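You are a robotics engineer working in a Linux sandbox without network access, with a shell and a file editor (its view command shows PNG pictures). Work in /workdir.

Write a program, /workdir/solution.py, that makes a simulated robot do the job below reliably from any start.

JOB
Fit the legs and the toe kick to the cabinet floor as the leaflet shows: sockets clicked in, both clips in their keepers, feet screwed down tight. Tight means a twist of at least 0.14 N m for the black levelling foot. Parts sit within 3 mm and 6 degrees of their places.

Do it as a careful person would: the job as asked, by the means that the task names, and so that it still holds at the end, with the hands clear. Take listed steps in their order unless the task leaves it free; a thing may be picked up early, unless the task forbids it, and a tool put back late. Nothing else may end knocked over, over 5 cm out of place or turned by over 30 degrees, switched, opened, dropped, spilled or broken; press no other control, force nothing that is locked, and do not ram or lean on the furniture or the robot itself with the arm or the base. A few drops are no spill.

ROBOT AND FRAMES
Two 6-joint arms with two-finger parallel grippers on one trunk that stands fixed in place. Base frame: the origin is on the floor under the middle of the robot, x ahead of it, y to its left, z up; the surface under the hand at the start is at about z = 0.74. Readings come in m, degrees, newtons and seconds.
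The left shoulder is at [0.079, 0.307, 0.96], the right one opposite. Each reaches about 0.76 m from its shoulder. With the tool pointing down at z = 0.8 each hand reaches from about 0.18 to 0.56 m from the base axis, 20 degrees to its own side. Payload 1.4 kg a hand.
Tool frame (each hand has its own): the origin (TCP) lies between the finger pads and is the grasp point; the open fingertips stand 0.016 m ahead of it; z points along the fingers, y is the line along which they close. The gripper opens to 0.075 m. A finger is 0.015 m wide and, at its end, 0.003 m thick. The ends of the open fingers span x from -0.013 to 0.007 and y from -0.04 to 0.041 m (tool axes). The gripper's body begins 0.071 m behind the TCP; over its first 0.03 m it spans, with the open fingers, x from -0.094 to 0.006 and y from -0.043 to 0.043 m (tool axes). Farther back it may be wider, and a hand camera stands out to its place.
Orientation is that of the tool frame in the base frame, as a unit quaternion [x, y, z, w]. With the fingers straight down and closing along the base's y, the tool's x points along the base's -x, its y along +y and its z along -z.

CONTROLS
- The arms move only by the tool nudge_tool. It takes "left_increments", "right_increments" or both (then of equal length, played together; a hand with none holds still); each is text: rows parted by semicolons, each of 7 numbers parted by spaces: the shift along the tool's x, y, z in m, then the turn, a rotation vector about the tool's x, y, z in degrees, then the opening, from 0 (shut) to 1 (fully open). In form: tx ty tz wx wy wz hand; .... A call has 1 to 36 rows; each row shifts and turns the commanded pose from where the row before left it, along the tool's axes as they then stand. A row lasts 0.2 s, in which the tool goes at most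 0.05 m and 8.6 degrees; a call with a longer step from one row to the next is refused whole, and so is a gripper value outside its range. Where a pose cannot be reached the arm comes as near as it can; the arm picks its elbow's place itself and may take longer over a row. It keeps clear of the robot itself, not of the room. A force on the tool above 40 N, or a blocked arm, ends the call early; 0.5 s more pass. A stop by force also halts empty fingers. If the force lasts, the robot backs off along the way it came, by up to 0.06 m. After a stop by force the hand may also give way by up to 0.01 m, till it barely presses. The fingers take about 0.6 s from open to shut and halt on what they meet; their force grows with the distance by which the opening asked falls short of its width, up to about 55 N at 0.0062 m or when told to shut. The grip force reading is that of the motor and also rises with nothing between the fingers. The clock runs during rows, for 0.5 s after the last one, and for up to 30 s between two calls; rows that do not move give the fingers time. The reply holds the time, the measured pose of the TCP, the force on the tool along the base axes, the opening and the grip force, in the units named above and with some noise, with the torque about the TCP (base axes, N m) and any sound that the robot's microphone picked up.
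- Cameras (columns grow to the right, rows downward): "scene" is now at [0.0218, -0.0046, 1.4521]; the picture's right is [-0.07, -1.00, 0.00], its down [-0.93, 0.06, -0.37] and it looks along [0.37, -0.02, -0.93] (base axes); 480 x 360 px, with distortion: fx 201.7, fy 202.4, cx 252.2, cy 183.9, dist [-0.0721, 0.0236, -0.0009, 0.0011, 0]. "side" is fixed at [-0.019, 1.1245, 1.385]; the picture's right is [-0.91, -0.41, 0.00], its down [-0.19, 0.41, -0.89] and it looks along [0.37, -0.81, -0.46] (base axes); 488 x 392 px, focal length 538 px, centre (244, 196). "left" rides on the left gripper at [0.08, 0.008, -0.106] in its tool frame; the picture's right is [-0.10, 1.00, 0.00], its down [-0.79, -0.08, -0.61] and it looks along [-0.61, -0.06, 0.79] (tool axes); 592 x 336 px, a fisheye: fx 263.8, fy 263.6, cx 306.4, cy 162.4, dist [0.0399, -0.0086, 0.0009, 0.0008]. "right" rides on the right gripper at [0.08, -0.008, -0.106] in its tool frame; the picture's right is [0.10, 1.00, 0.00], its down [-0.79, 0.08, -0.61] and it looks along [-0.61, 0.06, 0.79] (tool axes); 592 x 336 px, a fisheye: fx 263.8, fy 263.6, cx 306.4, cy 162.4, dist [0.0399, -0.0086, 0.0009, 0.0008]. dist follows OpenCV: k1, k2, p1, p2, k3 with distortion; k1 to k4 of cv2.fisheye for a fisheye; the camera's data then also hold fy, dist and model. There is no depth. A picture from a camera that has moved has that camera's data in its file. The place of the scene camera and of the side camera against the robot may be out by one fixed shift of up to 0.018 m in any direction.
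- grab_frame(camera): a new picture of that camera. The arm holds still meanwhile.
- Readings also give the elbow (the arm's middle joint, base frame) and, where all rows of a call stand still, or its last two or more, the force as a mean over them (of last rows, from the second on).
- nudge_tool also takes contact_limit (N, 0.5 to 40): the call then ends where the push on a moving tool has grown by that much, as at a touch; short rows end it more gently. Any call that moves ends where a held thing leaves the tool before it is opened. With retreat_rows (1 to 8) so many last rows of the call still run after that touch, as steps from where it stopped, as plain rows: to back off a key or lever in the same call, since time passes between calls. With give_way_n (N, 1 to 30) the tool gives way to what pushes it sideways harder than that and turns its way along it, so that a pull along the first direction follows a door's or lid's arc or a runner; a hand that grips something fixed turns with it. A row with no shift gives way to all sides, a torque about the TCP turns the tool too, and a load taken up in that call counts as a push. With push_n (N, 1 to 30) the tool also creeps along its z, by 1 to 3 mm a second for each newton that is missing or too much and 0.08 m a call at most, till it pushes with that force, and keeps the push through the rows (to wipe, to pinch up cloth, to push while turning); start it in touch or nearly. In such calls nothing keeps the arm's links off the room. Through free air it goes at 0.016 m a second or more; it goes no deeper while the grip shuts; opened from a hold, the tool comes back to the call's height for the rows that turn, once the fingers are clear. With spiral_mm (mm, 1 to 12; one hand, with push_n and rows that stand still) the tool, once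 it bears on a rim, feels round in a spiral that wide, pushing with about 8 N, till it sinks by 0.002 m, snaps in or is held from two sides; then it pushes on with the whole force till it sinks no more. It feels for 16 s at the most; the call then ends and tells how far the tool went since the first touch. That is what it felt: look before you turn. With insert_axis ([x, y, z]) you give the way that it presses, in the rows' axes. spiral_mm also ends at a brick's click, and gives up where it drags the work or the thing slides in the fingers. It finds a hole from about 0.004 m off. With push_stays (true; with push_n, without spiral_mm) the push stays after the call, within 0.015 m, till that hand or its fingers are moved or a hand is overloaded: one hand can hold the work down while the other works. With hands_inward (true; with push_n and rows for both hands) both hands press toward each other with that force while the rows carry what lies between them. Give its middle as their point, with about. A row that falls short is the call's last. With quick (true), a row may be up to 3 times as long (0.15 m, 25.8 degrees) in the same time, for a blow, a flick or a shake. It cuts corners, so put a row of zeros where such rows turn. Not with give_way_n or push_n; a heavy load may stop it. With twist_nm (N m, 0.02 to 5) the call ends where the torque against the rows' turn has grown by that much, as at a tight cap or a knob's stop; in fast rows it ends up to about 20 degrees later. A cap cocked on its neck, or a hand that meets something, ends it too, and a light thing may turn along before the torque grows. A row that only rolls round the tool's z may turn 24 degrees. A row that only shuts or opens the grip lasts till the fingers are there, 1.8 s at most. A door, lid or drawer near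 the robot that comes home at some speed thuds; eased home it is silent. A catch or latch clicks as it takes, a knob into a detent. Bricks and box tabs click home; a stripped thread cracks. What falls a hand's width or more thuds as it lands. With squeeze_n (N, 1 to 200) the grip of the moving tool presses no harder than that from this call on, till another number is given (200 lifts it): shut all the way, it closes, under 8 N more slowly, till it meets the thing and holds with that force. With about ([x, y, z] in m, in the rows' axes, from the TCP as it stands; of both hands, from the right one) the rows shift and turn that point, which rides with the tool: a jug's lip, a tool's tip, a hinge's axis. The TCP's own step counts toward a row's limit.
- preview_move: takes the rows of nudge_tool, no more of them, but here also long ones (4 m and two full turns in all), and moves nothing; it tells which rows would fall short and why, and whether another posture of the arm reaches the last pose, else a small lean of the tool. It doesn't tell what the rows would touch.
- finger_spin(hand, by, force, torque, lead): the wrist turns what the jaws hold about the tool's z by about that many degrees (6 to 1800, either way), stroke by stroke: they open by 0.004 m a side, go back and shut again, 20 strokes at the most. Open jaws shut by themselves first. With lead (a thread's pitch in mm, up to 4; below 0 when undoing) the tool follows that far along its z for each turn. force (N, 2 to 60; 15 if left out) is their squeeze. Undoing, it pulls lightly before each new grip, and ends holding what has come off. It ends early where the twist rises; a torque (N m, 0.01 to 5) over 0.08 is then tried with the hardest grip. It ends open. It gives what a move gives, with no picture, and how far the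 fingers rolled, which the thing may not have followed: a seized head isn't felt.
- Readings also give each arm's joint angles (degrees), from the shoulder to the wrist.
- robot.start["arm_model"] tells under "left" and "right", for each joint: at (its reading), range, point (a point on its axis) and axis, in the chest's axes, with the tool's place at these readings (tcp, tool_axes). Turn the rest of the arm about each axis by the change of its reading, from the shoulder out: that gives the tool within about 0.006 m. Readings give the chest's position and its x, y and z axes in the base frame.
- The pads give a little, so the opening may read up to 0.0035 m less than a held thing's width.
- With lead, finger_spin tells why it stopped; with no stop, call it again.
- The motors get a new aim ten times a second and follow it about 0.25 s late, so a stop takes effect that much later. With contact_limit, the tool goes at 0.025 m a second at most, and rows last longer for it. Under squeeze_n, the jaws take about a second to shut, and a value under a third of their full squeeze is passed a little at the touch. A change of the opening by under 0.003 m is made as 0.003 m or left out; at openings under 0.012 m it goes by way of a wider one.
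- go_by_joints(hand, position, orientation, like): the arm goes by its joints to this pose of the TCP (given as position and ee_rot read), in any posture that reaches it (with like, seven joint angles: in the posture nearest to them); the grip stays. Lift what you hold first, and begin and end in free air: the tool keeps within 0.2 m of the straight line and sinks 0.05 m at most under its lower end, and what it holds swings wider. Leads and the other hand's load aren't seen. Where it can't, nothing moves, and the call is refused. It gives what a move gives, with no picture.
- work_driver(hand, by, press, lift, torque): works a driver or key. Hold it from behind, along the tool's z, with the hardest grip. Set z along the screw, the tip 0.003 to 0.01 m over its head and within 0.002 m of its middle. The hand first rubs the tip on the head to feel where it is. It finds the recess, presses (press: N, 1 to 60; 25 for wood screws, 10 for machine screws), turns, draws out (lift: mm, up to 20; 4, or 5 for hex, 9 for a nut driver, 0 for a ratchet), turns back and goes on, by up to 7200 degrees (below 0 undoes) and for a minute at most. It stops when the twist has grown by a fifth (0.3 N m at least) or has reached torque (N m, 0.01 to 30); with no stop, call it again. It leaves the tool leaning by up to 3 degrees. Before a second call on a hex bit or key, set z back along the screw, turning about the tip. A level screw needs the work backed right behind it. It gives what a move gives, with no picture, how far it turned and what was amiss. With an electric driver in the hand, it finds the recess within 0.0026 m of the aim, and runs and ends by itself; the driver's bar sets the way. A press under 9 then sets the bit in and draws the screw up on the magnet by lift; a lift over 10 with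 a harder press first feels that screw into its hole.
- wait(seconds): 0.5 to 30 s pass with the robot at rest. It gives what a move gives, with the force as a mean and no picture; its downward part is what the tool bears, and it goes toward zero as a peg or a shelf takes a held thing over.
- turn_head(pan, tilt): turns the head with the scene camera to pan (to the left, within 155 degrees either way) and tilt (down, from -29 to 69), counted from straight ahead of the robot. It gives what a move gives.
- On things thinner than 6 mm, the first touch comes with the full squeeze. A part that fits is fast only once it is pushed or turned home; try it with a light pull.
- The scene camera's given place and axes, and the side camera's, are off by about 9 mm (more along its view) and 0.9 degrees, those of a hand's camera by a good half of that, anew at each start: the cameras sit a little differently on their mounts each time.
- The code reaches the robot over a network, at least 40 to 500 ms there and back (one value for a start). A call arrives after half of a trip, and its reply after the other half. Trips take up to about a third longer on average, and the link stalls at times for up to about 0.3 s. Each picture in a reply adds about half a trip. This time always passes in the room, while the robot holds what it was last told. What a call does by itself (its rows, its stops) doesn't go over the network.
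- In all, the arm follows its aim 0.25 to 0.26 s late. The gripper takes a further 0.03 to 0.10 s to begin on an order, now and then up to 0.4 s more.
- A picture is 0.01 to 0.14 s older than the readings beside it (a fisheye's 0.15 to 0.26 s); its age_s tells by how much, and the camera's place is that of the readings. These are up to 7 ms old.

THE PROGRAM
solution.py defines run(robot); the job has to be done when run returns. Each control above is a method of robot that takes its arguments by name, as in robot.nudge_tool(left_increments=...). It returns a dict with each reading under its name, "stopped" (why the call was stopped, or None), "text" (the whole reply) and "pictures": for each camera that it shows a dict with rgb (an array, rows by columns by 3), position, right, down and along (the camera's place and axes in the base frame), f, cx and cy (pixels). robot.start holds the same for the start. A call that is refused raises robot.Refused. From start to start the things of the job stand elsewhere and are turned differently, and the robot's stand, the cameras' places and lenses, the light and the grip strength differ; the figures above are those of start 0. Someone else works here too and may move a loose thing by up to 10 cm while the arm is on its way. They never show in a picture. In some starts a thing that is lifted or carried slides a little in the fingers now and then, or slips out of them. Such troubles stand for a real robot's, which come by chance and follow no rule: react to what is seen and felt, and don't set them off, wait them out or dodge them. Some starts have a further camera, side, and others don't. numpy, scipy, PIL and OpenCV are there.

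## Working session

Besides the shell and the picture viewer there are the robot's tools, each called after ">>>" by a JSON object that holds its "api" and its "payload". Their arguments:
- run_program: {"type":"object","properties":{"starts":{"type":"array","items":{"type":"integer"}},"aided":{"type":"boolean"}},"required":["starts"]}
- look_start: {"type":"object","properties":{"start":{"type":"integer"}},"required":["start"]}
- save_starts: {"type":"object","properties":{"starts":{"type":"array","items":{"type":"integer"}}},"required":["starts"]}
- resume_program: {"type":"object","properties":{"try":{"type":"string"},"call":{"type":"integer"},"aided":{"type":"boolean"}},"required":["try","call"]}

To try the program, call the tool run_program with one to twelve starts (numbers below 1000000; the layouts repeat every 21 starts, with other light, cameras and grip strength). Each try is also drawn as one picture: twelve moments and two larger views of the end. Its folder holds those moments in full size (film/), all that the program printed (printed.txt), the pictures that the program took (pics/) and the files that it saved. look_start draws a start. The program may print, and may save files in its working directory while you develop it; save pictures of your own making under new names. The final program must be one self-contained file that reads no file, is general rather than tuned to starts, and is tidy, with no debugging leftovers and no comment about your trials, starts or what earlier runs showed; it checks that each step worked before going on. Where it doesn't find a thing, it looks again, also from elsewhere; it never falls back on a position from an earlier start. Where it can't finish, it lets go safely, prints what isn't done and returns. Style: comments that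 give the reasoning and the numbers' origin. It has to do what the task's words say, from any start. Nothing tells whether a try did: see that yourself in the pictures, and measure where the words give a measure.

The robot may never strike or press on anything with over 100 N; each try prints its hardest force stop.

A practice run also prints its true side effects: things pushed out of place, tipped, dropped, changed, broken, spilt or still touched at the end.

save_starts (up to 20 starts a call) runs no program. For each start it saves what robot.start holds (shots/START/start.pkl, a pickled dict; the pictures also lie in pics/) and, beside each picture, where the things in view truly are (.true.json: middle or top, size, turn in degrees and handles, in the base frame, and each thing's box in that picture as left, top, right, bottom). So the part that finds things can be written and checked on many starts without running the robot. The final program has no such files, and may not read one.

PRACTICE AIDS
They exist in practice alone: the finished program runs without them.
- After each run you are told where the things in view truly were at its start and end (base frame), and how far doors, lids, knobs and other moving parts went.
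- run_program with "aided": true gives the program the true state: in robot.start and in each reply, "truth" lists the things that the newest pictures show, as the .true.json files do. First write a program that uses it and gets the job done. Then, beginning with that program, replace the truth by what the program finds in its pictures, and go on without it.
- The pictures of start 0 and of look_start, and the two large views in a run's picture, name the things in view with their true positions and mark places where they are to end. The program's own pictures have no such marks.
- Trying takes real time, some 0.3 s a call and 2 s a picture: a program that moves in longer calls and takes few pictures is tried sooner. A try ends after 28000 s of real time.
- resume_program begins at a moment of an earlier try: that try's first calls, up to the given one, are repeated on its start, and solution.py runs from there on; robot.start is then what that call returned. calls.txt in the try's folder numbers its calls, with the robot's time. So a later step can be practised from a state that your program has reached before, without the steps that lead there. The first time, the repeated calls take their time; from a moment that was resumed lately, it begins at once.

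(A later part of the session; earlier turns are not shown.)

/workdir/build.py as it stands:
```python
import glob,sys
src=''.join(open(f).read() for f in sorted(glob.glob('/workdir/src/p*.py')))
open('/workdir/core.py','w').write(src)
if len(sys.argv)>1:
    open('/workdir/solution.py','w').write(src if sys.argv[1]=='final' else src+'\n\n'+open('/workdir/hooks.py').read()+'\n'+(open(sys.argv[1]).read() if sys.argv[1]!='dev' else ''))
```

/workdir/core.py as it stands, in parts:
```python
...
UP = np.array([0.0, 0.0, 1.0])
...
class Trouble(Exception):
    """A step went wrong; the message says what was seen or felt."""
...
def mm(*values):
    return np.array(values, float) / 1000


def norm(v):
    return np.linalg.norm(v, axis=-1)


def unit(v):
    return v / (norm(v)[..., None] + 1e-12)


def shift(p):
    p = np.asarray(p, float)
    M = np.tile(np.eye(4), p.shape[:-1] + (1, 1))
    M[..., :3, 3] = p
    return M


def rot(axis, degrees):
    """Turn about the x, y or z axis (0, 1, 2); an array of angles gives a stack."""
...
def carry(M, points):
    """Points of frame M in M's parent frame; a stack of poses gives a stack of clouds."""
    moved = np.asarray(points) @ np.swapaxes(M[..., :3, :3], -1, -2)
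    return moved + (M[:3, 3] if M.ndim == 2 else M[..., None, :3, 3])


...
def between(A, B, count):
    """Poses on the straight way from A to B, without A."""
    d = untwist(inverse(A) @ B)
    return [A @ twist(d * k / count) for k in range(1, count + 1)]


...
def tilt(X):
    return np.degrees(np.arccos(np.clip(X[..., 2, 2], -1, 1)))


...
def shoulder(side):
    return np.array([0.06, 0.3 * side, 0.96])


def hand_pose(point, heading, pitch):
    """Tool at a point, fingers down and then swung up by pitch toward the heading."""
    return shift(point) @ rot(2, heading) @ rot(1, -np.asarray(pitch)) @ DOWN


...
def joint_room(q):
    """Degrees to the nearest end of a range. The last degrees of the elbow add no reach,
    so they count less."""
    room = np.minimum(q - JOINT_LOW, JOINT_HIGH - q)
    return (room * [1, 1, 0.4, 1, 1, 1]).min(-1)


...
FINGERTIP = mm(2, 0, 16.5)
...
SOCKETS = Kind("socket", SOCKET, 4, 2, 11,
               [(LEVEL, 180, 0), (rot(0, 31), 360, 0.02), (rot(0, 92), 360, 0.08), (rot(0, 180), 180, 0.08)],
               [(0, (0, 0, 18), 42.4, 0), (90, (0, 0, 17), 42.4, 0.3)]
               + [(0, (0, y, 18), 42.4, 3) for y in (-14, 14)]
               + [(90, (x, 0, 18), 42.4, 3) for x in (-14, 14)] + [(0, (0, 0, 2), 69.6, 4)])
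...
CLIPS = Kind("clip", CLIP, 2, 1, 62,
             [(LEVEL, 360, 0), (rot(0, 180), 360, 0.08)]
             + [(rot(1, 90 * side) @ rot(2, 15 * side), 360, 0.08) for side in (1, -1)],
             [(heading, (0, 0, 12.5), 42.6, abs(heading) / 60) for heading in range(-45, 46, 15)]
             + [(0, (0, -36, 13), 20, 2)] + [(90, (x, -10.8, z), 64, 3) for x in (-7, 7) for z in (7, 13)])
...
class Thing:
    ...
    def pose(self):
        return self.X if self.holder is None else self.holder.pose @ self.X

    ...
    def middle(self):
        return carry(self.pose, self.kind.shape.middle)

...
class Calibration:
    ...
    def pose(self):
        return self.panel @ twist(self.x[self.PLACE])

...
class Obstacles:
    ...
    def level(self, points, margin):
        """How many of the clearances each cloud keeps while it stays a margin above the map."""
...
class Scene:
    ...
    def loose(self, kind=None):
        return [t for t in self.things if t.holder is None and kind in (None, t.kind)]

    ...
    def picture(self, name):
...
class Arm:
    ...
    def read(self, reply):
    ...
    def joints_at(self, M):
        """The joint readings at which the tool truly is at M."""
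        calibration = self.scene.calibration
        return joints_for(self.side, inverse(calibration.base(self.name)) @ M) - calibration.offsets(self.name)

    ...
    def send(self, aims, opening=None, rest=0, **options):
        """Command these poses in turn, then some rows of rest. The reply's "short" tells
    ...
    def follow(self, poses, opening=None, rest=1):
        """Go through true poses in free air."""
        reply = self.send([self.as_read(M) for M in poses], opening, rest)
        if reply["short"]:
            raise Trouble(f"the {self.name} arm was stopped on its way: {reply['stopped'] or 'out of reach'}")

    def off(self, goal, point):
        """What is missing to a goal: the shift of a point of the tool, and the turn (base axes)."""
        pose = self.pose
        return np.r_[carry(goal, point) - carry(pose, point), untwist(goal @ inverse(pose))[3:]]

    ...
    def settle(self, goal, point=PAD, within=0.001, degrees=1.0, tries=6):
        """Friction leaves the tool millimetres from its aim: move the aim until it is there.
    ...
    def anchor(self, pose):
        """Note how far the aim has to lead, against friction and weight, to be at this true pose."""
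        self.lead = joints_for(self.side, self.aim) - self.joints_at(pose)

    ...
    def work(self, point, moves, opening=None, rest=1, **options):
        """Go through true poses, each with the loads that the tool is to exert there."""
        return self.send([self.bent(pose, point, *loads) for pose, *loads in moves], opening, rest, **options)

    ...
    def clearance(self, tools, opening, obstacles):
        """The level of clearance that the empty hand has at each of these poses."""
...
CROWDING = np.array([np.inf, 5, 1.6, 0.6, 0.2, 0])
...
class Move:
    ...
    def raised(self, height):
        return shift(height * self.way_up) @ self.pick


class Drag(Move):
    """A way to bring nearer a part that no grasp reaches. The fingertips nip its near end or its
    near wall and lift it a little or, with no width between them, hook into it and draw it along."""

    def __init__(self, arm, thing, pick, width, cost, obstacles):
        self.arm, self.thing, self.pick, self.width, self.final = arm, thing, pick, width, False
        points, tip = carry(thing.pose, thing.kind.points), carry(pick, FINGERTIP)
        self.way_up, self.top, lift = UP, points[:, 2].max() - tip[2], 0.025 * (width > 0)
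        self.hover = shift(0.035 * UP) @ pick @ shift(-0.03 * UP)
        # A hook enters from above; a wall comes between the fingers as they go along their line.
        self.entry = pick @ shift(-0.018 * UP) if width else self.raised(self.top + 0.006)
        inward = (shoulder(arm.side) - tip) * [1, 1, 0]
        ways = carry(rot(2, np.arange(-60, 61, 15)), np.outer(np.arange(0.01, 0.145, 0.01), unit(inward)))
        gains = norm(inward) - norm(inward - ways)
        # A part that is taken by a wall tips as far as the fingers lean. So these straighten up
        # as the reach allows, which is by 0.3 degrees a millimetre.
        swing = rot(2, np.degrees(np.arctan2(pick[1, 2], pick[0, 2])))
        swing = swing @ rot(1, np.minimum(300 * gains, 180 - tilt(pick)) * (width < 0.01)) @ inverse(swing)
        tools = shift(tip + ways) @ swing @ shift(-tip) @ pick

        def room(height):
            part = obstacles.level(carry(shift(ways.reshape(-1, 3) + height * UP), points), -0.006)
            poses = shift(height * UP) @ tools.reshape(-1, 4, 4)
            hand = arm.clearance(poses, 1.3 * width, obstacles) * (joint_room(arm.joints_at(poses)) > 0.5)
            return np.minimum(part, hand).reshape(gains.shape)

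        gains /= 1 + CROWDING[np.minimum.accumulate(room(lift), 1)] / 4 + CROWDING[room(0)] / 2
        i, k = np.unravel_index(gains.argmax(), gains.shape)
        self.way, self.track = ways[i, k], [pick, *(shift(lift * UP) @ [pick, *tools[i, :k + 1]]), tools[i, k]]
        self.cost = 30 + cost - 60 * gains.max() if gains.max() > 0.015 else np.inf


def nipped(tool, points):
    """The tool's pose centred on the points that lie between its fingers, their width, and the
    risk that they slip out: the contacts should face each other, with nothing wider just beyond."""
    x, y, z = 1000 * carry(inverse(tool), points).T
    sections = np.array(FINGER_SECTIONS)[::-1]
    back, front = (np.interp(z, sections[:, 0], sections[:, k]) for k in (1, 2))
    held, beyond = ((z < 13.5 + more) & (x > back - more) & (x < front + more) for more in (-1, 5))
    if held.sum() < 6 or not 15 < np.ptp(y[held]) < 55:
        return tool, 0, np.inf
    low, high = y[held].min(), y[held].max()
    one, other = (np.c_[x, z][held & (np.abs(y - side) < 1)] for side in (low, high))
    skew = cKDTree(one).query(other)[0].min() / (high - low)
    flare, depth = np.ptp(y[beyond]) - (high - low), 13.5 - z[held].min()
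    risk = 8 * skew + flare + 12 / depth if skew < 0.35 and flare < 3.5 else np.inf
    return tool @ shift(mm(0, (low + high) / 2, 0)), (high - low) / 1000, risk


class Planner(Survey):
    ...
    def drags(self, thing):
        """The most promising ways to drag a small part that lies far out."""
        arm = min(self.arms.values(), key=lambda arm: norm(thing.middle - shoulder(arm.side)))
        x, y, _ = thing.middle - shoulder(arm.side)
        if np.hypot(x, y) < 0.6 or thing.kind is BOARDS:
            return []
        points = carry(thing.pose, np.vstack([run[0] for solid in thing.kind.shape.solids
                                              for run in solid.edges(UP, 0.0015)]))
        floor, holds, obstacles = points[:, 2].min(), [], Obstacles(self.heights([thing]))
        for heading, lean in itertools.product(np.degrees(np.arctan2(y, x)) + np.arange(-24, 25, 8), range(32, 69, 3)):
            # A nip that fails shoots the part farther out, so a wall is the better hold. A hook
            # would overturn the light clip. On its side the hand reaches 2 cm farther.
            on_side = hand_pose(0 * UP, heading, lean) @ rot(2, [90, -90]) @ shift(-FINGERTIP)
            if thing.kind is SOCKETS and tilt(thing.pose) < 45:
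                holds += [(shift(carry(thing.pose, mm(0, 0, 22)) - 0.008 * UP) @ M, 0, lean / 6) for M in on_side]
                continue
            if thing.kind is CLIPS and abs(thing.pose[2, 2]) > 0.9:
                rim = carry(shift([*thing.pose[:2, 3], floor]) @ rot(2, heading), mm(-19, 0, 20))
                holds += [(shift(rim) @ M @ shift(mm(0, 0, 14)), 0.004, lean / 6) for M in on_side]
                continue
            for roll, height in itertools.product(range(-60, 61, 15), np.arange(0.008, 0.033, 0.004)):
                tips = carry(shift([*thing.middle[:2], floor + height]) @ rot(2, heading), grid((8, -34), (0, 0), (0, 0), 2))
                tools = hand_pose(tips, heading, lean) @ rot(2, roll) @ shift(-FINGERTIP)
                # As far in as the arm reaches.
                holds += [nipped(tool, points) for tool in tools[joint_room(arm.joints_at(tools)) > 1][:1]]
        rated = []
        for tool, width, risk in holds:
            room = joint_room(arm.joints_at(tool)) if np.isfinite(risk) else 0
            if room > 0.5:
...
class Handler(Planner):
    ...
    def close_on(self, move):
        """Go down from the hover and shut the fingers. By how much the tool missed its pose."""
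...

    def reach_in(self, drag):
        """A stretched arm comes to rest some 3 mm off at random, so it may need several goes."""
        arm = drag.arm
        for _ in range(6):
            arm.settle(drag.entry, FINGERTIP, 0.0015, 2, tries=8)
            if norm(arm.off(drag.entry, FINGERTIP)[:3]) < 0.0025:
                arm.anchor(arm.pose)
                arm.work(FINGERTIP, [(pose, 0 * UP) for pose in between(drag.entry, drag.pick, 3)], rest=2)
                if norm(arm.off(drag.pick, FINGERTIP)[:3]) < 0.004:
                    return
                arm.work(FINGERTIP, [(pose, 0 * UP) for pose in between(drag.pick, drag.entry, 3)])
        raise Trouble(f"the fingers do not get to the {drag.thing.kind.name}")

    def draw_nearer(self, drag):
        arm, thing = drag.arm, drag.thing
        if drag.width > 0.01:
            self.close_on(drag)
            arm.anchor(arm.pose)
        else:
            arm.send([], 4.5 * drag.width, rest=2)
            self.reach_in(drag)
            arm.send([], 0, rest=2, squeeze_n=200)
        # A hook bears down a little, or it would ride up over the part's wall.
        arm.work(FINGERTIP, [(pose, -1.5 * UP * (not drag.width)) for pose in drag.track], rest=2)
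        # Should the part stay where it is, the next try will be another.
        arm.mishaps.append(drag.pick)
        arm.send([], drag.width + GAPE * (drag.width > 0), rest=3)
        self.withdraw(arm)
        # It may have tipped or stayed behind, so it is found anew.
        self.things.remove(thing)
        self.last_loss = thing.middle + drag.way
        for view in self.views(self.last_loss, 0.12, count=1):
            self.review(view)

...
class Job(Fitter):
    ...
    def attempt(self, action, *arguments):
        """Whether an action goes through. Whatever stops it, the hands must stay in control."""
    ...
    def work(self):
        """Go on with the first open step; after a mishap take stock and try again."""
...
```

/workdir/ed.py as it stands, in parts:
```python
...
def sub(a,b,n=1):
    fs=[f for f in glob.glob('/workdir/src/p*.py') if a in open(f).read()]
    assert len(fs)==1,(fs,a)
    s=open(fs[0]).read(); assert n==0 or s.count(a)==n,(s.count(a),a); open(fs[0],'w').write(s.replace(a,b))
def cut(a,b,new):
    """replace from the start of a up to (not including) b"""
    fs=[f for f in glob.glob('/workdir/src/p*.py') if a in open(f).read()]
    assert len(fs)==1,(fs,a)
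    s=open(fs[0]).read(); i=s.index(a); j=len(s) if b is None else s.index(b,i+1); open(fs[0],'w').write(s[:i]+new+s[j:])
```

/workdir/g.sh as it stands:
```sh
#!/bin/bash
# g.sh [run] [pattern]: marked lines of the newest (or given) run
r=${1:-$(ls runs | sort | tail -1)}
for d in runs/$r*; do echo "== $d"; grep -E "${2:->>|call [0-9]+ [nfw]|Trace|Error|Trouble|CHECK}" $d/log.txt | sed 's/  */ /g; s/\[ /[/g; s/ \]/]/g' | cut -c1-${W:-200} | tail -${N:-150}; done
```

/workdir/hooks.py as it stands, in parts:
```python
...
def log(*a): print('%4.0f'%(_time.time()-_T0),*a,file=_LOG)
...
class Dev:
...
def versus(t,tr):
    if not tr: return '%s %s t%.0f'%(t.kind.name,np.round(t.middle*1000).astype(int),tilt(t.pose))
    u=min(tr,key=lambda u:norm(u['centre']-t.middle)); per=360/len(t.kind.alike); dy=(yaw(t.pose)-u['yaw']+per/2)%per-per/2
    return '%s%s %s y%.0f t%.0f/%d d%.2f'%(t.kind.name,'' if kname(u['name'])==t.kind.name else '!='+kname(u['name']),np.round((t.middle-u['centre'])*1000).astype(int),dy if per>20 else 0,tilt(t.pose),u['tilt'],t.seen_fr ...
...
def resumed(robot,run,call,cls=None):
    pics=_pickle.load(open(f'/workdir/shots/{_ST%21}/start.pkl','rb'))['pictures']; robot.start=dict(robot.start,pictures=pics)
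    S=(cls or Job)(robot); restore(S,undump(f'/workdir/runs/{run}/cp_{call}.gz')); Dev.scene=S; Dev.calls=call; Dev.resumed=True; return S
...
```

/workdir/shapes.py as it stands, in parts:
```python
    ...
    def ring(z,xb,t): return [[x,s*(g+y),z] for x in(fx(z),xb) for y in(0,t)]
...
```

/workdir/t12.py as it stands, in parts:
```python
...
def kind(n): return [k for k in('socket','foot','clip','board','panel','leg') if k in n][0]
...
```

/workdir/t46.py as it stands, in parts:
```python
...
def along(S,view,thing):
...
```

```bash
cd /workdir && cat > e9.py <<'EOF'
@guarded
def run(robot):
    S=resumed(robot,'054_start161',54); arm=S.arms['left']
    clip=max(S.loose(CLIPS),key=lambda t:t.middle[0])
    def look(tag):
        S.picture('left'); u=[u for u in Dev.truth if 'clip' in u['name']][:1]
        log('>>',tag,[(np.round(np.array(x['centre'])*1000),x['yaw'],x['tilt']) for x in u],'tip',carry(arm.pose,FINGERTIP)*1000,'Fz %.1f'%arm.force[2],'w%.1f'%(arm.width*1000))
        return u[0]
    ds=sorted(S.drags(clip),key=lambda d:d.cost)
    drag=min(ds,key=lambda d:norm(arm.joints_at(d.pick)-[8.1,84.6,34.8,10.4,4.3,94.6]))
    out=unit(drag.pick[:3,2]*[1,1,0]); side=np.cross(UP,out)
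    pick=shift(0.004*out+0.003*UP)@drag.pick@shift(mm(3,0,0)); entry=shift(0.011*UP)@pick
    log('>> pick',carry(pick,FINGERTIP)*1000,arm.joints_at(pick),joint_room(arm.joints_at(pick)))
    u=look('start'); ring=lambda u:np.array(u['centre'])+carry(rot(2,u['yaw']),mm(0,11,0)); r0=ring(u)
    for n,(dx,dy,dz) in enumerate(((0,0,0),(0,3,-3),(-3,-3,-3),(0,0,-6),(-3,0,0),(0,-4,2))):
        D=shift((ring(u)-r0)*[1,1,0]+mm(dx,dy,dz)); drag.pick,drag.entry=D@pick,D@entry
        arm.send([],0,rest=2)
        arm.settle(drag.entry, FINGERTIP, 0.0015, 2, tries=8); arm.anchor(arm.pose)
        arm.work(FINGERTIP,[(p,0*UP) for p in between(drag.entry,drag.pick,3)],rest=2); look('in %d %d %d'%(dx,dy,dz))
        for k in range(5,41,5):
            arm.work(FINGERTIP,[(shift(-k/1000*out+k/1000*side*0.4)@drag.pick,0*UP)],rest=0)
            if k%10==0 and n<3: look('back %d'%k)
        end=shift(-k/1000*out+k/1000*side*0.4)@drag.pick
        arm.follow([shift(0.004*out+0.004*UP)@end,shift(0.03*UP)@end],rest=2); u=look('away')
        if u['tilt']>10 or u['centre'][0]>0.812: break
        need=(r0-ring(u))@out-0.008
        if need>0.005:
            at=shift((ring(u)-r0)*[1,1,0]-0.020*out-0.004*UP)@pick
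            arm.follow([shift(0.03*UP-0.006*out)@at],0); arm.follow([shift(-0.006*out)@at,at,shift((need+0.003)*out)@at,shift(need*out-0.006*out+0.03*UP)@at]); u=look('pushed')
            if u['tilt']>10: break
EOF
python3 build.py e9.py
```

```text
(no output)
```

>>> {"api": "resume_program", "payload": {"try": "054_start161", "call": 54, "aided": true}}

```text
start 161: the program ran to its end; ended at 144 s after 30 calls; force stops 0; side effects: none; picture: runs/065_start161/film.png
truly, at the start (base frame, m): cabinet floor panel middle [0.525, 0.102, 0.749], turned 85.0 degrees; grey cabinet leg middle [0.599, 0.424, 0.779], turned -3.0 degrees; grey cabinet leg middle [0.626, 0.346, 0.779], turned -67.0 degrees; grey cabinet leg middle [0.312, -0.148, 0.779], turned 110.0 degrees; grey cabinet leg middle [0.49, -0.349, 0.779], turned 51.0 degrees; blue toe kick clip middle [0.804, 0.373, 0.75], turned 98.0 degrees; blue toe kick clip middle [0.697, -0.261, 0.75], turned 129.0 degrees; brown toe kick board middle [0.319, 0.113, 0.782], turned -84.0 degrees; black leg socket middle [0.406, -0.33, 0.756], turned -36.0 degrees; black levelling foot middle [0.387, 0.352, 0.755], turned 163.0 degrees; black leg socket middle [0.781, -0.167, 0.756], turned -1.0 degrees; black levelling foot middle [0.557, 0.572, 0.755], turned 68.0 degrees; black leg socket middle [0.556, -0.393, 0.756], turned 94.0 degrees; black levelling foot middle [0.532, 0.367, 0.755], turned -141.0 degrees; black leg socket middle [0.595, -0.258, 0.758], turned 94.0 degrees; black levelling foot middle [0.406, 0.578, 0.755], turned 65.0 degrees
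truly, at the end (base frame, m): cabinet floor panel middle [0.525, 0.102, 0.749], turned 85.0 degrees; grey cabinet leg middle [0.599, 0.424, 0.779], turned -3.0 degrees; grey cabinet leg middle [0.625, 0.346, 0.779], turned -67.0 degrees; grey cabinet leg middle [0.312, -0.148, 0.779], turned 110.0 degrees; grey cabinet leg middle [0.49, -0.349, 0.779], turned 51.0 degrees; blue toe kick clip middle [0.761, 0.361, 0.771], turned 83.0 degrees; blue toe kick clip middle [0.697, -0.261, 0.75], turned 129.0 degrees; brown toe kick board middle [0.319, 0.113, 0.782], turned -84.0 degrees; black leg socket middle [0.406, -0.33, 0.756], turned -36.0 degrees; black levelling foot middle [0.387, 0.352, 0.755], turned 163.0 degrees; black leg socket middle [0.781, -0.167, 0.756], turned -1.0 degrees; black levelling foot middle [0.557, 0.572, 0.755], turned 68.0 degrees; black leg socket middle [0.556, -0.393, 0.756], turned 94.0 degrees; black levelling foot middle [0.532, 0.367, 0.755], turned -141.0 degrees; black leg socket middle [0.595, -0.258, 0.758], turned 94.0 degrees; black levelling foot middle [0.406, 0.578, 0.755], turned 65.0 degrees
```

```bash
cd /workdir && W=200 ./g.sh 065 '>> [a-v]|  call' | sed 's/\[(array(//'
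```

```text
== runs/065_start161
 0 >> pick [790.5 367.2 754.] [7.9 87. 29.2 13.6 4.5 94.8] 2.1869629376388944
 1 >> start [804., 373., 750.]), 98.0, 0)] tip [762.2 368.6 805.7] Fz 1.8 w74.9
 8 >> in 0 0 0 [807., 373., 750.]), 98.0, 0)] tip [791.9 369.4 756.5] Fz 2.4 w0.0
 11 >> back 10 [802., 372., 758.]), 96.0, 15)] tip [786.3 370.8 757.8] Fz 0.1 w0.0
 13 >> back 20 [765., 371., 772.]), 84.0, 90)] tip [768.6 371. 746.9] Fz -2.2 w0.0
 16 >> back 30 [761., 363., 771.]), 84.0, 90)] tip [756.6 372. 745.6] Fz -3.0 w0.0
 18 >> back 40 [761., 361., 771.]), 83.0, 90)] tip [745.8 373.9 744.1] Fz -3.0 w0.0
 19 >> away [761., 361., 771.]), 83.0, 90)] tip [748.9 374.1 782.] Fz -2.0 w0.0
```

```bash
cd /workdir && python3 - <<'EOF'
s=open('e9.py').read()
s=s.replace("""        for k in range(5,41,5):
            arm.work(FINGERTIP,[(shift(-k/1000*out+k/1000*side*0.4)@drag.pick,0*UP)],rest=0)
            if k%10==0 and n<3: look('back %d'%k)""","""        arm.work(FINGERTIP,[(drag.pick,3*UP)],rest=1); log('>> eased',carry(arm.pose,FINGERTIP)*1000)
        for k in range(5,41,5):
            arm.work(FINGERTIP,[(shift(-k/1000*out+k/1000*side*0.4)@drag.pick,3*UP)],rest=0)
            if k%10==0 and n<3: look('back %d'%k)""")
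open('e9.py','w').write(s)
EOF
python3 build.py e9.py
```

```text
(no output)
```

>>> {"api": "resume_program", "payload": {"try": "054_start161", "call": 54, "aided": true}}

```text
start 161: the program ran to its end; ended at 264 s after 162 calls; force stops 0; side effects: none; picture: runs/066_start161/film.png
truly, at the start (base frame, m): cabinet floor panel middle [0.525, 0.102, 0.749], turned 85.0 degrees; grey cabinet leg middle [0.599, 0.424, 0.779], turned -3.0 degrees; grey cabinet leg middle [0.626, 0.346, 0.779], turned -67.0 degrees; grey cabinet leg middle [0.312, -0.148, 0.779], turned 110.0 degrees; grey cabinet leg middle [0.49, -0.349, 0.779], turned 51.0 degrees; blue toe kick clip middle [0.804, 0.373, 0.75], turned 98.0 degrees; blue toe kick clip middle [0.697, -0.261, 0.75], turned 129.0 degrees; brown toe kick board middle [0.319, 0.113, 0.782], turned -84.0 degrees; black leg socket middle [0.406, -0.33, 0.756], turned -36.0 degrees; black levelling foot middle [0.387, 0.352, 0.755], turned 163.0 degrees; black leg socket middle [0.781, -0.167, 0.756], turned -1.0 degrees; black levelling foot middle [0.557, 0.572, 0.755], turned 68.0 degrees; black leg socket middle [0.556, -0.393, 0.756], turned 94.0 degrees; black levelling foot middle [0.532, 0.367, 0.755], turned -141.0 degrees; black leg socket middle [0.595, -0.258, 0.758], turned 94.0 degrees; black levelling foot middle [0.406, 0.578, 0.755], turned 65.0 degrees
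truly, at the end (base frame, m): cabinet floor panel middle [0.525, 0.102, 0.749], turned 85.0 degrees; grey cabinet leg middle [0.534, 0.411, 0.756], turned -68.0 degrees; grey cabinet leg middle [0.576, 0.325, 0.756], turned -67.0 degrees; grey cabinet leg middle [0.312, -0.148, 0.779], turned 110.0 degrees; grey cabinet leg middle [0.49, -0.349, 0.779], turned 51.0 degrees; blue toe kick clip middle [0.767, 0.412, 0.75], turned 89.0 degrees; blue toe kick clip middle [0.697, -0.261, 0.75], turned 129.0 degrees; brown toe kick board middle [0.319, 0.113, 0.782], turned -84.0 degrees; black leg socket middle [0.406, -0.33, 0.756], turned -36.0 degrees; black levelling foot middle [0.387, 0.352, 0.755], turned 163.0 degrees; black leg socket middle [0.781, -0.167, 0.756], turned -1.0 degrees; black levelling foot middle [0.557, 0.572, 0.755], turned 68.0 degrees; black leg socket middle [0.556, -0.393, 0.756], turned 94.0 degrees; black levelling foot middle [0.532, 0.367, 0.755], turned -141.0 degrees; black leg socket middle [0.595, -0.258, 0.758], turned 94.0 degrees; black levelling foot middle [0.406, 0.578, 0.755], turned 65.0 degrees
```

```bash
cd /workdir && W=200 ./g.sh 066 '>> [a-v]|  call' | sed 's/\[(array(//'
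```

```text
== runs/066_start161
 0 >> pick [790.5 367.2 754.] [7.9 87. 29.2 13.6 4.5 94.8] 2.1869629376388944
 1 >> start [804., 373., 750.]), 98.0, 0)] tip [762.2 368.6 805.7] Fz 1.8 w74.9
 6 >> in 0 0 0 [809., 374., 750.]), 98.0, 0)] tip [791.8 367.7 756.9] Fz 3.6 w0.0
 6 >> eased [794.8 368. 762.5]
 9 >> back 10 [802., 373., 750.]), 98.0, 0)] tip [784.9 369.2 760.3] Fz -2.6 w0.0
 11 >> back 20 [793., 374., 750.]), 98.0, 0)] tip [774.5 371.2 760.5] Fz -2.1 w0.0
 13 >> back 30 [782., 375., 750.]), 98.0, 0)] tip [763.2 372.1 760.3] Fz -2.3 w0.0
 15 >> back 40 [771., 377., 750.]), 99.0, 0)] tip [752.2 374.1 760.2] Fz -2.9 w0.0
 17 >> away [771., 377., 750.]), 99.0, 0)] tip [748.6 374.9 781.9] Fz -2.4 w0.0
 19 >> pushed [785., 380., 750.]), 96.0, 0)] tip [757. 371.5 779.2] Fz -1.8 w0.0
 25 >> in 0 3 -3 [788., 381., 750.]), 97.0, 0)] tip [774.7 378.1 756.4] Fz 2.4 w0.0
 25 >> eased [778.9 378.8 762.5]
 28 >> back 10 [783., 380., 750.]), 97.0, 0)] tip [768.7 380.1 759.9] Fz -2.6 w0.0
 30 >> back 20 [775., 382., 750.]), 96.0, 0)] tip [757.8 381.8 760.] Fz -2.1 w0.0
 33 >> back 30 [766., 384., 750.]), 95.0, 0)] tip [747.7 383.4 760.2] Fz -2.6 w0.0
 36 >> back 40 [756., 386., 750.]), 95.0, 0)] tip [736.7 385. 760.5] Fz -2.6 w0.0
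 38 >> away [756., 386., 750.]), 95.0, 0)] tip [730.6 386.5 781.8] Fz -1.6 w0.0
 40 >> pushed [772., 389., 750.]), 91.0, 0)] tip [752.5 383.7 780.2] Fz -1.6 w0.0
 44 >> in -3 -3 -3 [776., 390., 750.]), 91.0, 0)] tip [758.8 382.6 756.5] Fz 4.0 w0.0
 44 >> eased [762.3 383. 761.9]
 46 >> back 10 [771., 389., 750.]), 91.0, 0)] tip [753.3 384.3 759.8] Fz -1.8 w0.0
 49 >> back 20 [760., 389., 750.]), 90.0, 0)] tip [741.3 385.5 760.] Fz -1.5 w0.0
 52 >> back 30 [750., 390., 750.]), 89.0, 0)] tip [731.7 386.8 759.9] Fz -2.5 w0.0
 54 >> back 40 [740., 392., 750.]), 87.0, 0)] tip [721.3 388.7 759.9] Fz -2.5 w0.0
 56 >> away [739., 392., 750.]), 87.0, 0)] tip [714.4 390.7 781.2] Fz -1.9 w0.0
 59 >> pushed [757., 396., 750.]), 89.0, 0)] tip [750. 395.9 777.8] Fz -3.2 w0.0
 63 >> in 0 0 -6 [763., 397., 750.]), 89.0, 0)] tip [749. 392.4 755.7] Fz 4.3 w0.0
 63 >> eased [752.3 393. 760.]
 68 >> away [728., 401., 750.]), 90.0, 0)] tip [702. 398.4 778.3] Fz -3.1 w0.0
 71 >> pushed [748., 405., 750.]), 89.0, 0)] tip [747.6 404.8 779.2] Fz -2.5 w0.0
 74 >> in -3 0 0 [750., 406., 750.]), 89.0, 0)] tip [733.4 402.5 756.8] Fz 3.0 w0.0
 75 >> eased [738.2 402.6 763.4]
 80 >> away [741., 407., 750.]), 89.0, 0)] tip [691.1 408.3 784.7] Fz -2.3 w0.0
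 83 >> pushed [753., 409., 750.]), 88.0, 0)] tip [747.1 408.5 780.4] Fz -1.5 w0.0
 87 >> in 0 -4 2 [753., 409., 750.]), 88.0, 0)] tip [739. 401.4 756.6] Fz 1.9 w0.0
 88 >> eased [746. 401.4 765.5]
 92 >> away [753., 409., 750.]), 88.0, 0)] tip [697.9 409.1 785.9] Fz -1.3 w0.0
 95 >> pushed [767., 412., 750.]), 89.0, 0)] tip [747.8 407.3 779.3] Fz -2.3 w0.0
```

```bash
cd /workdir && cat ed.py; awk '$1>=293 && $1<=338' runs/054_start161/log.txt | grep -v learn | cut -c1-170 | head -40; cat tp.py
```

```text
import glob
def sub(a,b,n=1):
    fs=[f for f in glob.glob('/workdir/src/p*.py') if a in open(f).read()]
    assert len(fs)==1,(fs,a)
    s=open(fs[0]).read(); assert n==0 or s.count(a)==n,(s.count(a),a); open(fs[0],'w').write(s.replace(a,b))
def cut(a,b,new):
    """replace from the start of a up to (not including) b"""
    fs=[f for f in glob.glob('/workdir/src/p*.py') if a in open(f).read()]
    assert len(fs)==1,(fs,a)
    s=open(fs[0]).read(); i=s.index(a); j=len(s) if b is None else s.index(b,i+1); open(fs[0],'w').write(s[:i]+new+s[j:])
 293   add socket [ 3  3 -1] y-0 t1/0 d0.21
 293 plan DRAG socket [ 784 -164  755] right c35.9 w0 lean53 [10.8 85.4 32.5 11.1 11.9 95.7] [-68.8 -12.9   0. ] 0.1s
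 293 CHECKPOINT  198
 293 ==  draw_nearer  call 198
 295   settle 1 [-1.2  0.6 -0.5] [ 0.9  0.4 -0.7] F7
 295 >>   work 201  F [-7.3 -2.3  2.4] T [-0.01, 0.02, -0.02] w0.0
 296 >>   work 202  F [-1.  -0.4 -1.2] T [-0.02, -0.1, -0.01] w0.0
 297   settle 2 [0.1 1.4 0.1] [ 0.1 -0.2  0. ] F8
 298 >>   work 205  F [1.5 0.  2.4] T [-0.03, 0.04, -0.01] w0.0
 299 >>   work 206  F [ 7.4  1.1 -2.5] T [0.02, -0.04, -0.03] w0.0
 301   settle 2 [ 0.4 -0.4  0.1] [ 0.1 -0.2 -0.1] F1
 301 >>   work 209  F [-2.6 -1.2  3.4] T [-0.02, 0.04, -0.03] w0.0
 302 >>   work 210  F [ 6.2  1.8 -2.4] T [-0.03, -0.05, 0.0] w0.0
 305   settle 4 [-0.3  0.8 -0.7] [ 0.  -0.   0.1] F1
 306 >>   work 215  F [-6.7 -0.6  4.1] T [-0.03, 0.04, -0.03] w0.0
 306 >>   work 216  F [ 4.4  1.5 -2.5] T [-0.04, -0.06, 0.0] w0.0
 311   settle 6 [-0.3  0.4 -0. ] [-0.2  0.1 -0. ] F2
 312 >>   work 223  F [-6.7 -1.4  3.6] T [-0.05, 0.01, -0.03] w0.0
 313 >>   work 224  F [ 6.7  0.8 -3.2] T [-0.04, -0.04, -0.01] w0.0
 314   settle 2 [ 1.2 -0.5  0.5] [ 0.2 -0.4 -0.2] F2
 315 >>   work 227  F [-6.1 -1.7  3.9] T [-0.03, 0.03, 0.0] w0.0
 316 >>   work 228  F [ 7.8  1.6 -2.8] T [-0.01, -0.07, 0.02] w0.0
 316 !! TROUBLE the fingers do not get to the socket call 228 pic 37 attempt step fit_socket bring carry_out draw_nearer reach_in
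 316 CHECKPOINT  228
 322 picture 38 scene call 232
 322 CHECKPOINT  232
 322 == STEP socket [436. -20.] call 232 t451 cpu50
 323 plan DRAG socket [ 784 -164  755] right c35.7 w0 lean53 [  10.    85.3   32.7   11.   -12.9 -103.4] [-68.8 -12.9   0. ] 0.2s
 326 picture 39 right call 235
 326   see True q0.78 s0.73 n213 c0.85 [-4.  -8.7  2. ] [-1.   0.3  3.2] socket [2 1 1] y-0 t0/0 d0.20
 327 plan DRAG socket [ 779 -172  757] right c35.6 w0 lean50 [   9.3   85.1   30.3   16.7  -12.3 -104. ] [-68.9 -12.2   0. ] 0.1s
 327 CHECKPOINT  235
 327 ==  draw_nearer  call 235
 329   settle 2 [0.2 1.  0.2] [-0.  -0.  -0.1] F7
 329 >>   work 239  F [-3.9  0.1  3.1] T [-0.07, 0.09, 0.03] w0.0
 331 >>   work 241  F [4.8 1.  0.6] T [-0.01, -0.04, 0.04] w0.0
 336 picture 40 right call 246
 337   see True q0.75 s0.75 n118 c0.98 [ 1.8 -0.1 -0.4] [ 0.2 -0.  -0.1] clip [1 3 0] y-0 t0/0 d0.22
 337   add socket [2 3 0] y-0 t1/0 d0.25
 338 == done draw_nearer [526.5 103.7 757.6] [ 0.  -0.  85.2] panel err [ 1.5  1.7 -0.4] 0.2
from rv import *
import rv; rv.log=lambda *a:None
import time
def hp(M,arm):
    q=arm.joints_at(M); return 'lean%.0f room%.0f roll%.0f'%(180-tilt(M),joint_room(q),q[5])
for run in sys.argv[1:]:
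    S=Job(Fake()); restore(S,undump(rdir(run)+'/survey.gz')); print('=====',run,S.panel[:2,3]*1000,yaw(S.panel))
    for a in S.arms.values(): a.joints=joints_for(a.side,a.home); a.read_pose=a.home
    stamp(S.fixed,ARM_BASES,LEVEL)
    for t in S.things: t.put(shift(max(0,TABLE-carry(t.pose,t.kind.points)[:,2].min())*UP)@t.pose)
    def aside(t):
        t0=time.time(); m=S.plan_aside(t)
        if isinstance(m,Drag): print('aside DRAG',t.kind.name,np.round(t.middle*1000),m.cost,hp(m.pick,m.arm),m.way*1000); t.put(shift(m.way)@t.pose)
        else: print('aside',t.kind.name,np.round(t.middle*1000),m.arm.name,'c%.1f w%d'%(m.cost,t.kind.costs[m.index[1]]),hp(m.pick,m.arm),'->',hp(m.place,m.arm),np.round(m.target[:2,3]*1000),'y%.0f %.1fs'%(yaw(m.target),time.time()-t0)); t.put(m.target)
    S.put_aside=aside
    class Stop(Exception): pass
    def park(): raise Stop
    for a in S.arms.values(): a.park=park
    try: S.gather()
    except Trouble as e: print('FAIL gather',e)
    for kind in (SOCKETS,LEGS,BOARDS,CLIPS,FEET):
        if kind is LEGS and S.panel_way() is not None:
            way=S.panel_way(); print('aside: WAY',way*1000)
            try: rv.checkpoint=lambda *a:None; S.draw_panel(way)
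            except Stop: S.calibration.panel=shift(way)@S.calibration.panel
            except Trouble as e: print('FAIL draw',e)
        for seat in sorted(S.seats(kind),key=lambda X:-(S.panel@X)[0,3]):
            out=[];t0=time.time()
            for _ in range(6):
                try: m=S.plan(kind,S.panel@seat)
                except Trouble as e:
                    out.append('FAIL '+str(e))
                    if S.loose(kind): t=S.loose(kind)[0]; out.append(str(t.middle*1000)); t.put(S.panel@seat); t.hand_to(S.calibration)
                    break
                if isinstance(m,Drag):
                    out.append('DRAG %s c%.1f w%.0f %s %s'%(np.round(m.thing.middle*1000),m.cost,m.width*1000,hp(m.pick,m.arm),m.way*1000)); m.thing.put(shift(m.way)@m.thing.pose); continue
                out.append('%s c%.1f w%d %s -> %s%s'%(m.arm.name[0],m.cost,kind.costs[m.index[1]],hp(m.pick,m.arm),hp(m.place,m.arm),'' if m.final else ' at %s'%np.round(m.target[:2,3]*100).astype(int)))
                m.thing.put(m.target)
                if m.final: m.thing.hand_to(S.calibration); break
            if len(out)>1 or m.cost>11 or os.environ.get('V'): print(kind.name,np.round((S.panel@seat)[:2,3]*100).astype(int),' | '.join(out),'%.1fs'%(time.time()-t0))
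```

```bash
cd /workdir && cat > ed25.py <<'EOF'
from ed import *
cut('class Drag(Move):','def nipped(','''class Drag(Move):
    """A way to bring nearer a part that no grasp reaches. The fingertips nip its near end and
    lift it a little or, with no width between them, hook into it and draw it along."""

    def __init__(self, arm, thing, pick, width, cost, obstacles):
        self.arm, self.thing, self.pick, self.width, self.final = arm, thing, pick, width, False
        points, tip = carry(thing.pose, thing.kind.points), carry(pick, FINGERTIP)
        self.way_up, self.top, lift = UP, points[:, 2].max() - tip[2], 0.025 * (width > 0)
        self.hover = shift(0.035 * UP) @ pick @ shift(-0.03 * UP)
        inward = (shoulder(arm.side) - tip) * [1, 1, 0]
        ways = carry(rot(2, np.arange(-60, 61, 15)), np.outer(np.arange(0.01, 0.145, 0.01), unit(inward)))
        # A hook slips round a ring that it draws too far sideways.
        gains = (norm(inward) - norm(inward - ways)) * (unit(ways) @ unit(pick[:3, 2] * [1, 1, 0]) < 9 * width - 0.6)

        def room(height):
            shifts = shift(ways.reshape(-1, 3) + height * UP)
            hand = arm.clearance(shifts @ pick, width, obstacles) * (joint_room(arm.joints_at(shifts @ pick)) > 0.5)
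            return np.minimum(obstacles.level(carry(shifts, points), -0.006), hand).reshape(gains.shape)

        gains /= 1 + CROWDING[np.minimum.accumulate(room(lift), 1)] / 4 + CROWDING[room(0)] / 2
        i, k = np.unravel_index(gains.argmax(), gains.shape)
        self.way = ways[i, k]
        self.track = shift([0 * UP, lift * UP, *(ways[i, :k + 1] + lift * UP), self.way]) @ pick
        self.cost = 30 + cost - 60 * gains.max() if gains.max() > 0.015 else np.inf


''')
cut('            # A nip that fails shoots','            for roll, height in','''            # A nip that fails shoots the part farther out, so a hole is the better hold.
            # On its side the hand reaches 2 cm farther.
            if thing.kind is SOCKETS and tilt(thing.pose) < 45 or thing.kind is CLIPS and abs(thing.pose[2, 2]) > 0.9:
                # In a ring the tip stays short of the middle, as the finger lies on the near rim.
                hole = carry(thing.pose, mm(0, 0, 22)) - 0.008 * UP if thing.kind is SOCKETS else \\
                    carry(shift([*thing.pose[:2, 3], floor]) @ rot(2, heading), mm(-4, 0, 11))
                holds += [(tool, 0, lean / 6) for tool in
                          hand_pose(hole, heading, lean) @ rot(2, [90, -90]) @ shift(mm(2, 0, 0) - FINGERTIP)]
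                continue
''')
cut('    def reach_in(self, drag):','        # Should the part stay where','''    def hook_in(self, drag):
        """A stretched arm comes to rest some 3 mm off at random, so it may need several goes."""
        arm, entry = drag.arm, drag.raised(drag.top + 0.006)
        arm.send([], 0, rest=2, squeeze_n=200)
        for _ in range(3):
            arm.settle(entry, FINGERTIP, 0.0015, 2, tries=8)
            if norm(arm.off(entry, FINGERTIP)[:3]) < 0.0025:
                arm.anchor(arm.pose)
                return arm.work(FINGERTIP, [(pose, 0 * UP) for pose in between(entry, drag.pick, 3)], rest=2)
        raise Trouble(f"the fingers do not get to the {drag.thing.kind.name}")

    def draw_nearer(self, drag):
        arm, thing = drag.arm, drag.thing
        if drag.width:
            self.close_on(drag)
            arm.anchor(arm.pose)
        else:
            self.hook_in(drag)
        # As the joints turn back, their friction makes the hand bear down with some 3 N. That keeps
        # a hook in a socket, but would overturn the light clip.
        arm.work(FINGERTIP, [(pose, 3 * UP * (thing.kind is CLIPS)) for pose in drag.track], rest=2)
''')
EOF
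python3 ed25.py && python3 build.py && python3 lint.py 130 && ls runs | grep -E '^04[78]|^054' | tr '\n' ' '; python3 tp.py 054_start161 054_start121 048_start140 2>&1 | cut -c1-330; grep -l "DRAG" runs/04[78]*/log.txt runs/054*/log.txt
```

```text
unbound []
unused []
no such attr []
long [] lines 2743
047_start105 047_start106 047_start107 047_start108 047_start109 047_start110 047_start111 047_start119 048_start112 048_start113 048_start114 048_start115 048_start116 048_start117 048_start125 048_start140 054_start118 054_start120 054_start121 054_start122 054_start123 054_start124 054_start138 054_start161 ===== 054_start161 [526.6 102.6] 85.1917187144317
socket [58 23] r c9.6 w0 lean23 room14 roll-81 -> lean22 room9 roll-4 at [46 10] | l c2.2 w0 lean15 room26 roll-17 -> lean15 room12 roll4 0.4s
socket [46 24] r c7.8 w0 lean23 room20 roll-36 -> lean22 room9 roll-4 at [46 10] | l c1.0 w0 lean8 room21 roll-16 -> lean8 room28 roll5 0.5s
socket [44 -2] DRAG [ 780. -165.  756.] c35.6 w0 lean53 room5 roll96 [-68.8 -12.7   0. ] | r c12.0 w0 lean45 room7 roll-13 -> lean45 room21 roll-97 at [ 40 -38] | r c1.3 w0 lean8 room26 roll9 -> lean8 room17 roll-43 0.6s
aside: WAY [-82.   0.   0.]
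aside toe kick [321. 114. 783.] left c2.2 w0 lean0 room25 roll-41 -> lean0 room12 roll-94 [280. 360.] y-90 1.5s
clip [50 23] r c11.4 w0 lean38 room9 roll1 -> lean38 room30 roll-38 at [38  8] | l c2.5 w0 lean8 room30 roll78 -> lean8 room21 roll5 0.9s
clip [48 -3] DRAG [806. 371. 750.] c33.8 w0 lean53 room4 roll-105 [-108.5   17.8    0. ] | l c11.4 w0 lean38 room8 roll-16 -> lean38 room27 roll19 1.0s
===== 054_start121 [455.3 -67.8] -85.62966705333264
socket [40  6] l c15.0 w3 lean9 room7 roll67 -> lean8 room25 roll-19 at [38 18] | l c1.0 w0 lean0 room30 roll-21 -> lean0 room20 roll37 0.5s
clip [40  6] l c10.6 w0 lean38 room12 roll-29 -> lean38 room24 roll-27 at [48 18] | l c2.6 w0 lean8 room21 roll-27 -> lean7 room24 roll38 1.1s
foot [ 55 -19] l c9.0 w0 lean0 room11 roll-107 -> lean0 room20 roll34 at [30 20] | r c3.8 w0 lean22 room11 roll-2 -> lean22 room15 roll38 0.4s
foot [ 42 -20] l c9.0 w0 lean30 room9 roll-6 -> lean30 room28 roll2 at [ 28 -10] | r c1.6 w0 lean0 room22 roll60 -> lean0 room22 roll-22 0.3s
===== 048_start140 [526.5 101.3] 85.13364491483694
aside DRAG clip [806. 367. 750.] 38.51196235281471 lean53 room4 roll94 [-30.7  25.6   0. ]
socket [58 23] r c9.5 w0 lean23 room21 roll10 -> lean22 room8 roll-47 at [46  8] | l c2.3 w0 lean15 room24 roll29 -> lean15 room11 roll3 0.5s
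socket [46 24] r c7.9 w0 lean23 room20 roll-36 -> lean22 room9 roll-4 at [46 10] | l c1.0 w0 lean8 room21 roll-17 -> lean8 room28 roll4 0.4s
socket [44 -2] DRAG [ 782. -168.  756.] c35.7 w0 lean53 room4 roll95 [-68.9 -12.5   0. ] | r c12.2 w0 lean45 room6 roll-14 -> lean45 room20 roll66 at [ 40 -40] | r c1.3 w0 lean8 room27 roll-31 -> lean8 room17 roll-44 0.6s
aside: WAY [-82.   0.   0.]
aside toe kick [320. 112. 783.] left c2.3 w0 lean0 room25 roll-42 -> lean0 room13 roll-95 [280. 360.] y-90 1.4s
clip [50 23] r c11.4 w0 lean38 room9 roll1 -> lean38 room29 roll-38 at [38  8] | l c2.5 w0 lean8 room30 roll77 -> lean8 room21 roll5 0.9s
clip [48 -3] DRAG [775. 392. 750.] c30.9 w0 lean44 room6 roll-109 [-128.8  -17.9    0. ] | l c5.9 w0 lean30 room10 roll-36 -> lean30 room22 roll18 0.2s
runs/047_start105/log.txt
runs/047_start110/log.txt
runs/047_start119/log.txt
runs/048_start112/log.txt
runs/048_start140/log.txt
runs/054_start121/log.txt
runs/054_start122/log.txt
runs/054_start161/log.txt
```

```bash
cd /workdir && cat > ed26.py <<'EOF'
from ed import *
sub('''        # A hook slips round a ring that it draws too far sideways.
        gains = (norm(inward) - norm(inward - ways)) * (unit(ways) @ unit(pick[:3, 2] * [1, 1, 0]) < 9 * width - 0.6)
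''','''        gains = norm(inward) - norm(inward - ways)
        if not width:
            # A hook that goes sideways slips out.
            gains *= unit(ways) @ unit(pick[:3, 2] * [1, 1, 0]) < -0.7
''')
EOF
python3 ed26.py; cat > e9.py <<'EOF'
@guarded
def run(robot):
    S=resumed(robot,'054_start161',54); arm=S.arms['left']; S.panel_start=S.panel
    far=lambda kind:max(S.loose(kind),key=lambda t:t.middle[0])
    for kind in (CLIPS,SOCKETS):
        for _ in range(3):
            S.attempt(S.put_aside,far(kind)); log('>> now',far(kind).middle*1000,versus(far(kind),Dev.truth))
            if far(kind).middle[0]<0.74: break
EOF
python3 build.py e9.py
```

```text
(no output)
```

>>> {"api": "resume_program", "payload": {"try": "054_start161", "call": 54, "aided": true}}

```text
start 161: the program ran to its end; ended at 154 s after 15 calls; force stops 0; side effects: none; picture: runs/067_start161/film.png
truly, at the start (base frame, m): cabinet floor panel middle [0.525, 0.102, 0.749], turned 85.0 degrees; grey cabinet leg middle [0.599, 0.424, 0.779], turned -3.0 degrees; grey cabinet leg middle [0.626, 0.346, 0.779], turned -67.0 degrees; grey cabinet leg middle [0.312, -0.148, 0.779], turned 110.0 degrees; grey cabinet leg middle [0.49, -0.349, 0.779], turned 51.0 degrees; blue toe kick clip middle [0.804, 0.373, 0.75], turned 98.0 degrees; blue toe kick clip middle [0.697, -0.261, 0.75], turned 129.0 degrees; brown toe kick board middle [0.319, 0.113, 0.782], turned -84.0 degrees; black leg socket middle [0.406, -0.33, 0.756], turned -36.0 degrees; black levelling foot middle [0.387, 0.352, 0.755], turned 163.0 degrees; black leg socket middle [0.781, -0.167, 0.756], turned -1.0 degrees; black levelling foot middle [0.557, 0.572, 0.755], turned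 68.0 degrees; black leg socket middle [0.556, -0.393, 0.756], turned 94.0 degrees; black levelling foot middle [0.532, 0.367, 0.755], turned -141.0 degrees; black leg socket middle [0.595, -0.258, 0.758], turned 94.0 degrees; black levelling foot middle [0.406, 0.578, 0.755], turned 65.0 degrees
truly, at the end (base frame, m): cabinet floor panel middle [0.525, 0.102, 0.749], turned 85.0 degrees; grey cabinet leg middle [0.599, 0.424, 0.779], turned -3.0 degrees; grey cabinet leg middle [0.626, 0.346, 0.779], turned -67.0 degrees; grey cabinet leg middle [0.312, -0.148, 0.779], turned 110.0 degrees; grey cabinet leg middle [0.49, -0.349, 0.779], turned 51.0 degrees; blue toe kick clip middle [0.804, 0.373, 0.75], turned 98.0 degrees; blue toe kick clip middle [0.697, -0.261, 0.75], turned 129.0 degrees; brown toe kick board middle [0.319, 0.113, 0.782], turned -84.0 degrees; black leg socket middle [0.406, -0.33, 0.756], turned -36.0 degrees; black levelling foot middle [0.387, 0.352, 0.755], turned 163.0 degrees; black leg socket middle [0.718, -0.171, 0.756], turned 3.0 degrees; black levelling foot middle [0.557, 0.572, 0.755], turned 68.0 degrees; black leg socket middle [0.556, -0.393, 0.756], turned 94.0 degrees; black levelling foot middle [0.532, 0.367, 0.755], turned -141.0 degrees; black leg socket middle [0.595, -0.258, 0.758], turned 94.0 degrees; black levelling foot middle [0.406, 0.578, 0.755], turned 65.0 degrees
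Setback: there is no way to put the clip aside.
Setback: there is no way to put the clip aside.
Setback: there is no way to put the clip aside.
```

```bash
cd /workdir && W=200 ./g.sh 067 '>> [a-v]|  call|plan|TROUBLE|settle'; W=200 ./g.sh 054_start12[12] 'DRAG|TROUBLE|draw_nearer'
```

```text
== runs/067_start161
 1 !! TROUBLE there is no way to put the clip aside call 54 pic 0 attempt put_aside approach plan plan_aside cheapest
 1 >> now [804.6 372.8 750.] clip [1 0 0] y-0 t0/0 d0.20
 2 !! TROUBLE there is no way to put the clip aside call 54 pic 0 attempt put_aside approach plan plan_aside cheapest
 2 >> now [804.6 372.8 750.] clip [1 0 0] y-0 t0/0 d0.20
 3 !! TROUBLE there is no way to put the clip aside call 54 pic 0 attempt put_aside approach plan plan_aside cheapest
 3 >> now [804.6 372.8 750.] clip [1 0 0] y-0 t0/0 d0.20
 3 plan DRAG socket [780 -165 756] right c35.6 w0 lean53 [10.6 83.1 37.1 9. 12. 95.8] [-68.8 -12.7 0.] 0.5s
 13 plan DRAG socket [784 -164 756] right c35.8 w0 lean53 [10.6 85.1 32.9 11. 12.1 95.7] [-68.8 -12.7 0.] 0.5s
 13 == draw_nearer call 59
 15 settle 2 [0.8 1.1 1.3] [0. -0. 0.1] F5
 23 >> now [718.6 -170.1 756.3] socket [1 1 0] y-0 t31/31 d0.24
== runs/054_start121
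 282 plan DRAG socket [735 -426 759] right c39.3 w0 lean44 [-10.5 77.8 41.2 22.5 13.7 109.3] [-109.7 -8.5 0.] 0.2s
 292 plan DRAG socket [734 -424 760] right c30.7 w0 lean47 [-10.6 74.7 49.7 14.4 14.8 108.6] [-139.6 -11.2 0.] 0.2s
 292 == draw_nearer call 170
 302 == done draw_nearer [455.9 -68.8 761.4] [-0.1 0.1 -85.7] panel err [-6.1 4.2 3.4] -0.7
== runs/054_start122
 128 plan DRAG foot [678 363 759] left c30.5 w48 lean32 [7. 58.6 69.2 16. 10.6 78.] [-89.5 -9.7 0.] 5.7s
 132 plan DRAG foot [678 363 759] left c30.5 w48 lean32 [7. 58.6 69.2 16. 10.6 78.] [-89.5 -9.7 0.] 4.0s
 285 !! TROUBLE as the socket sits in the fingers, it cannot be fitted call 191 pic 36 attempt step fit_socket enter line_up
```

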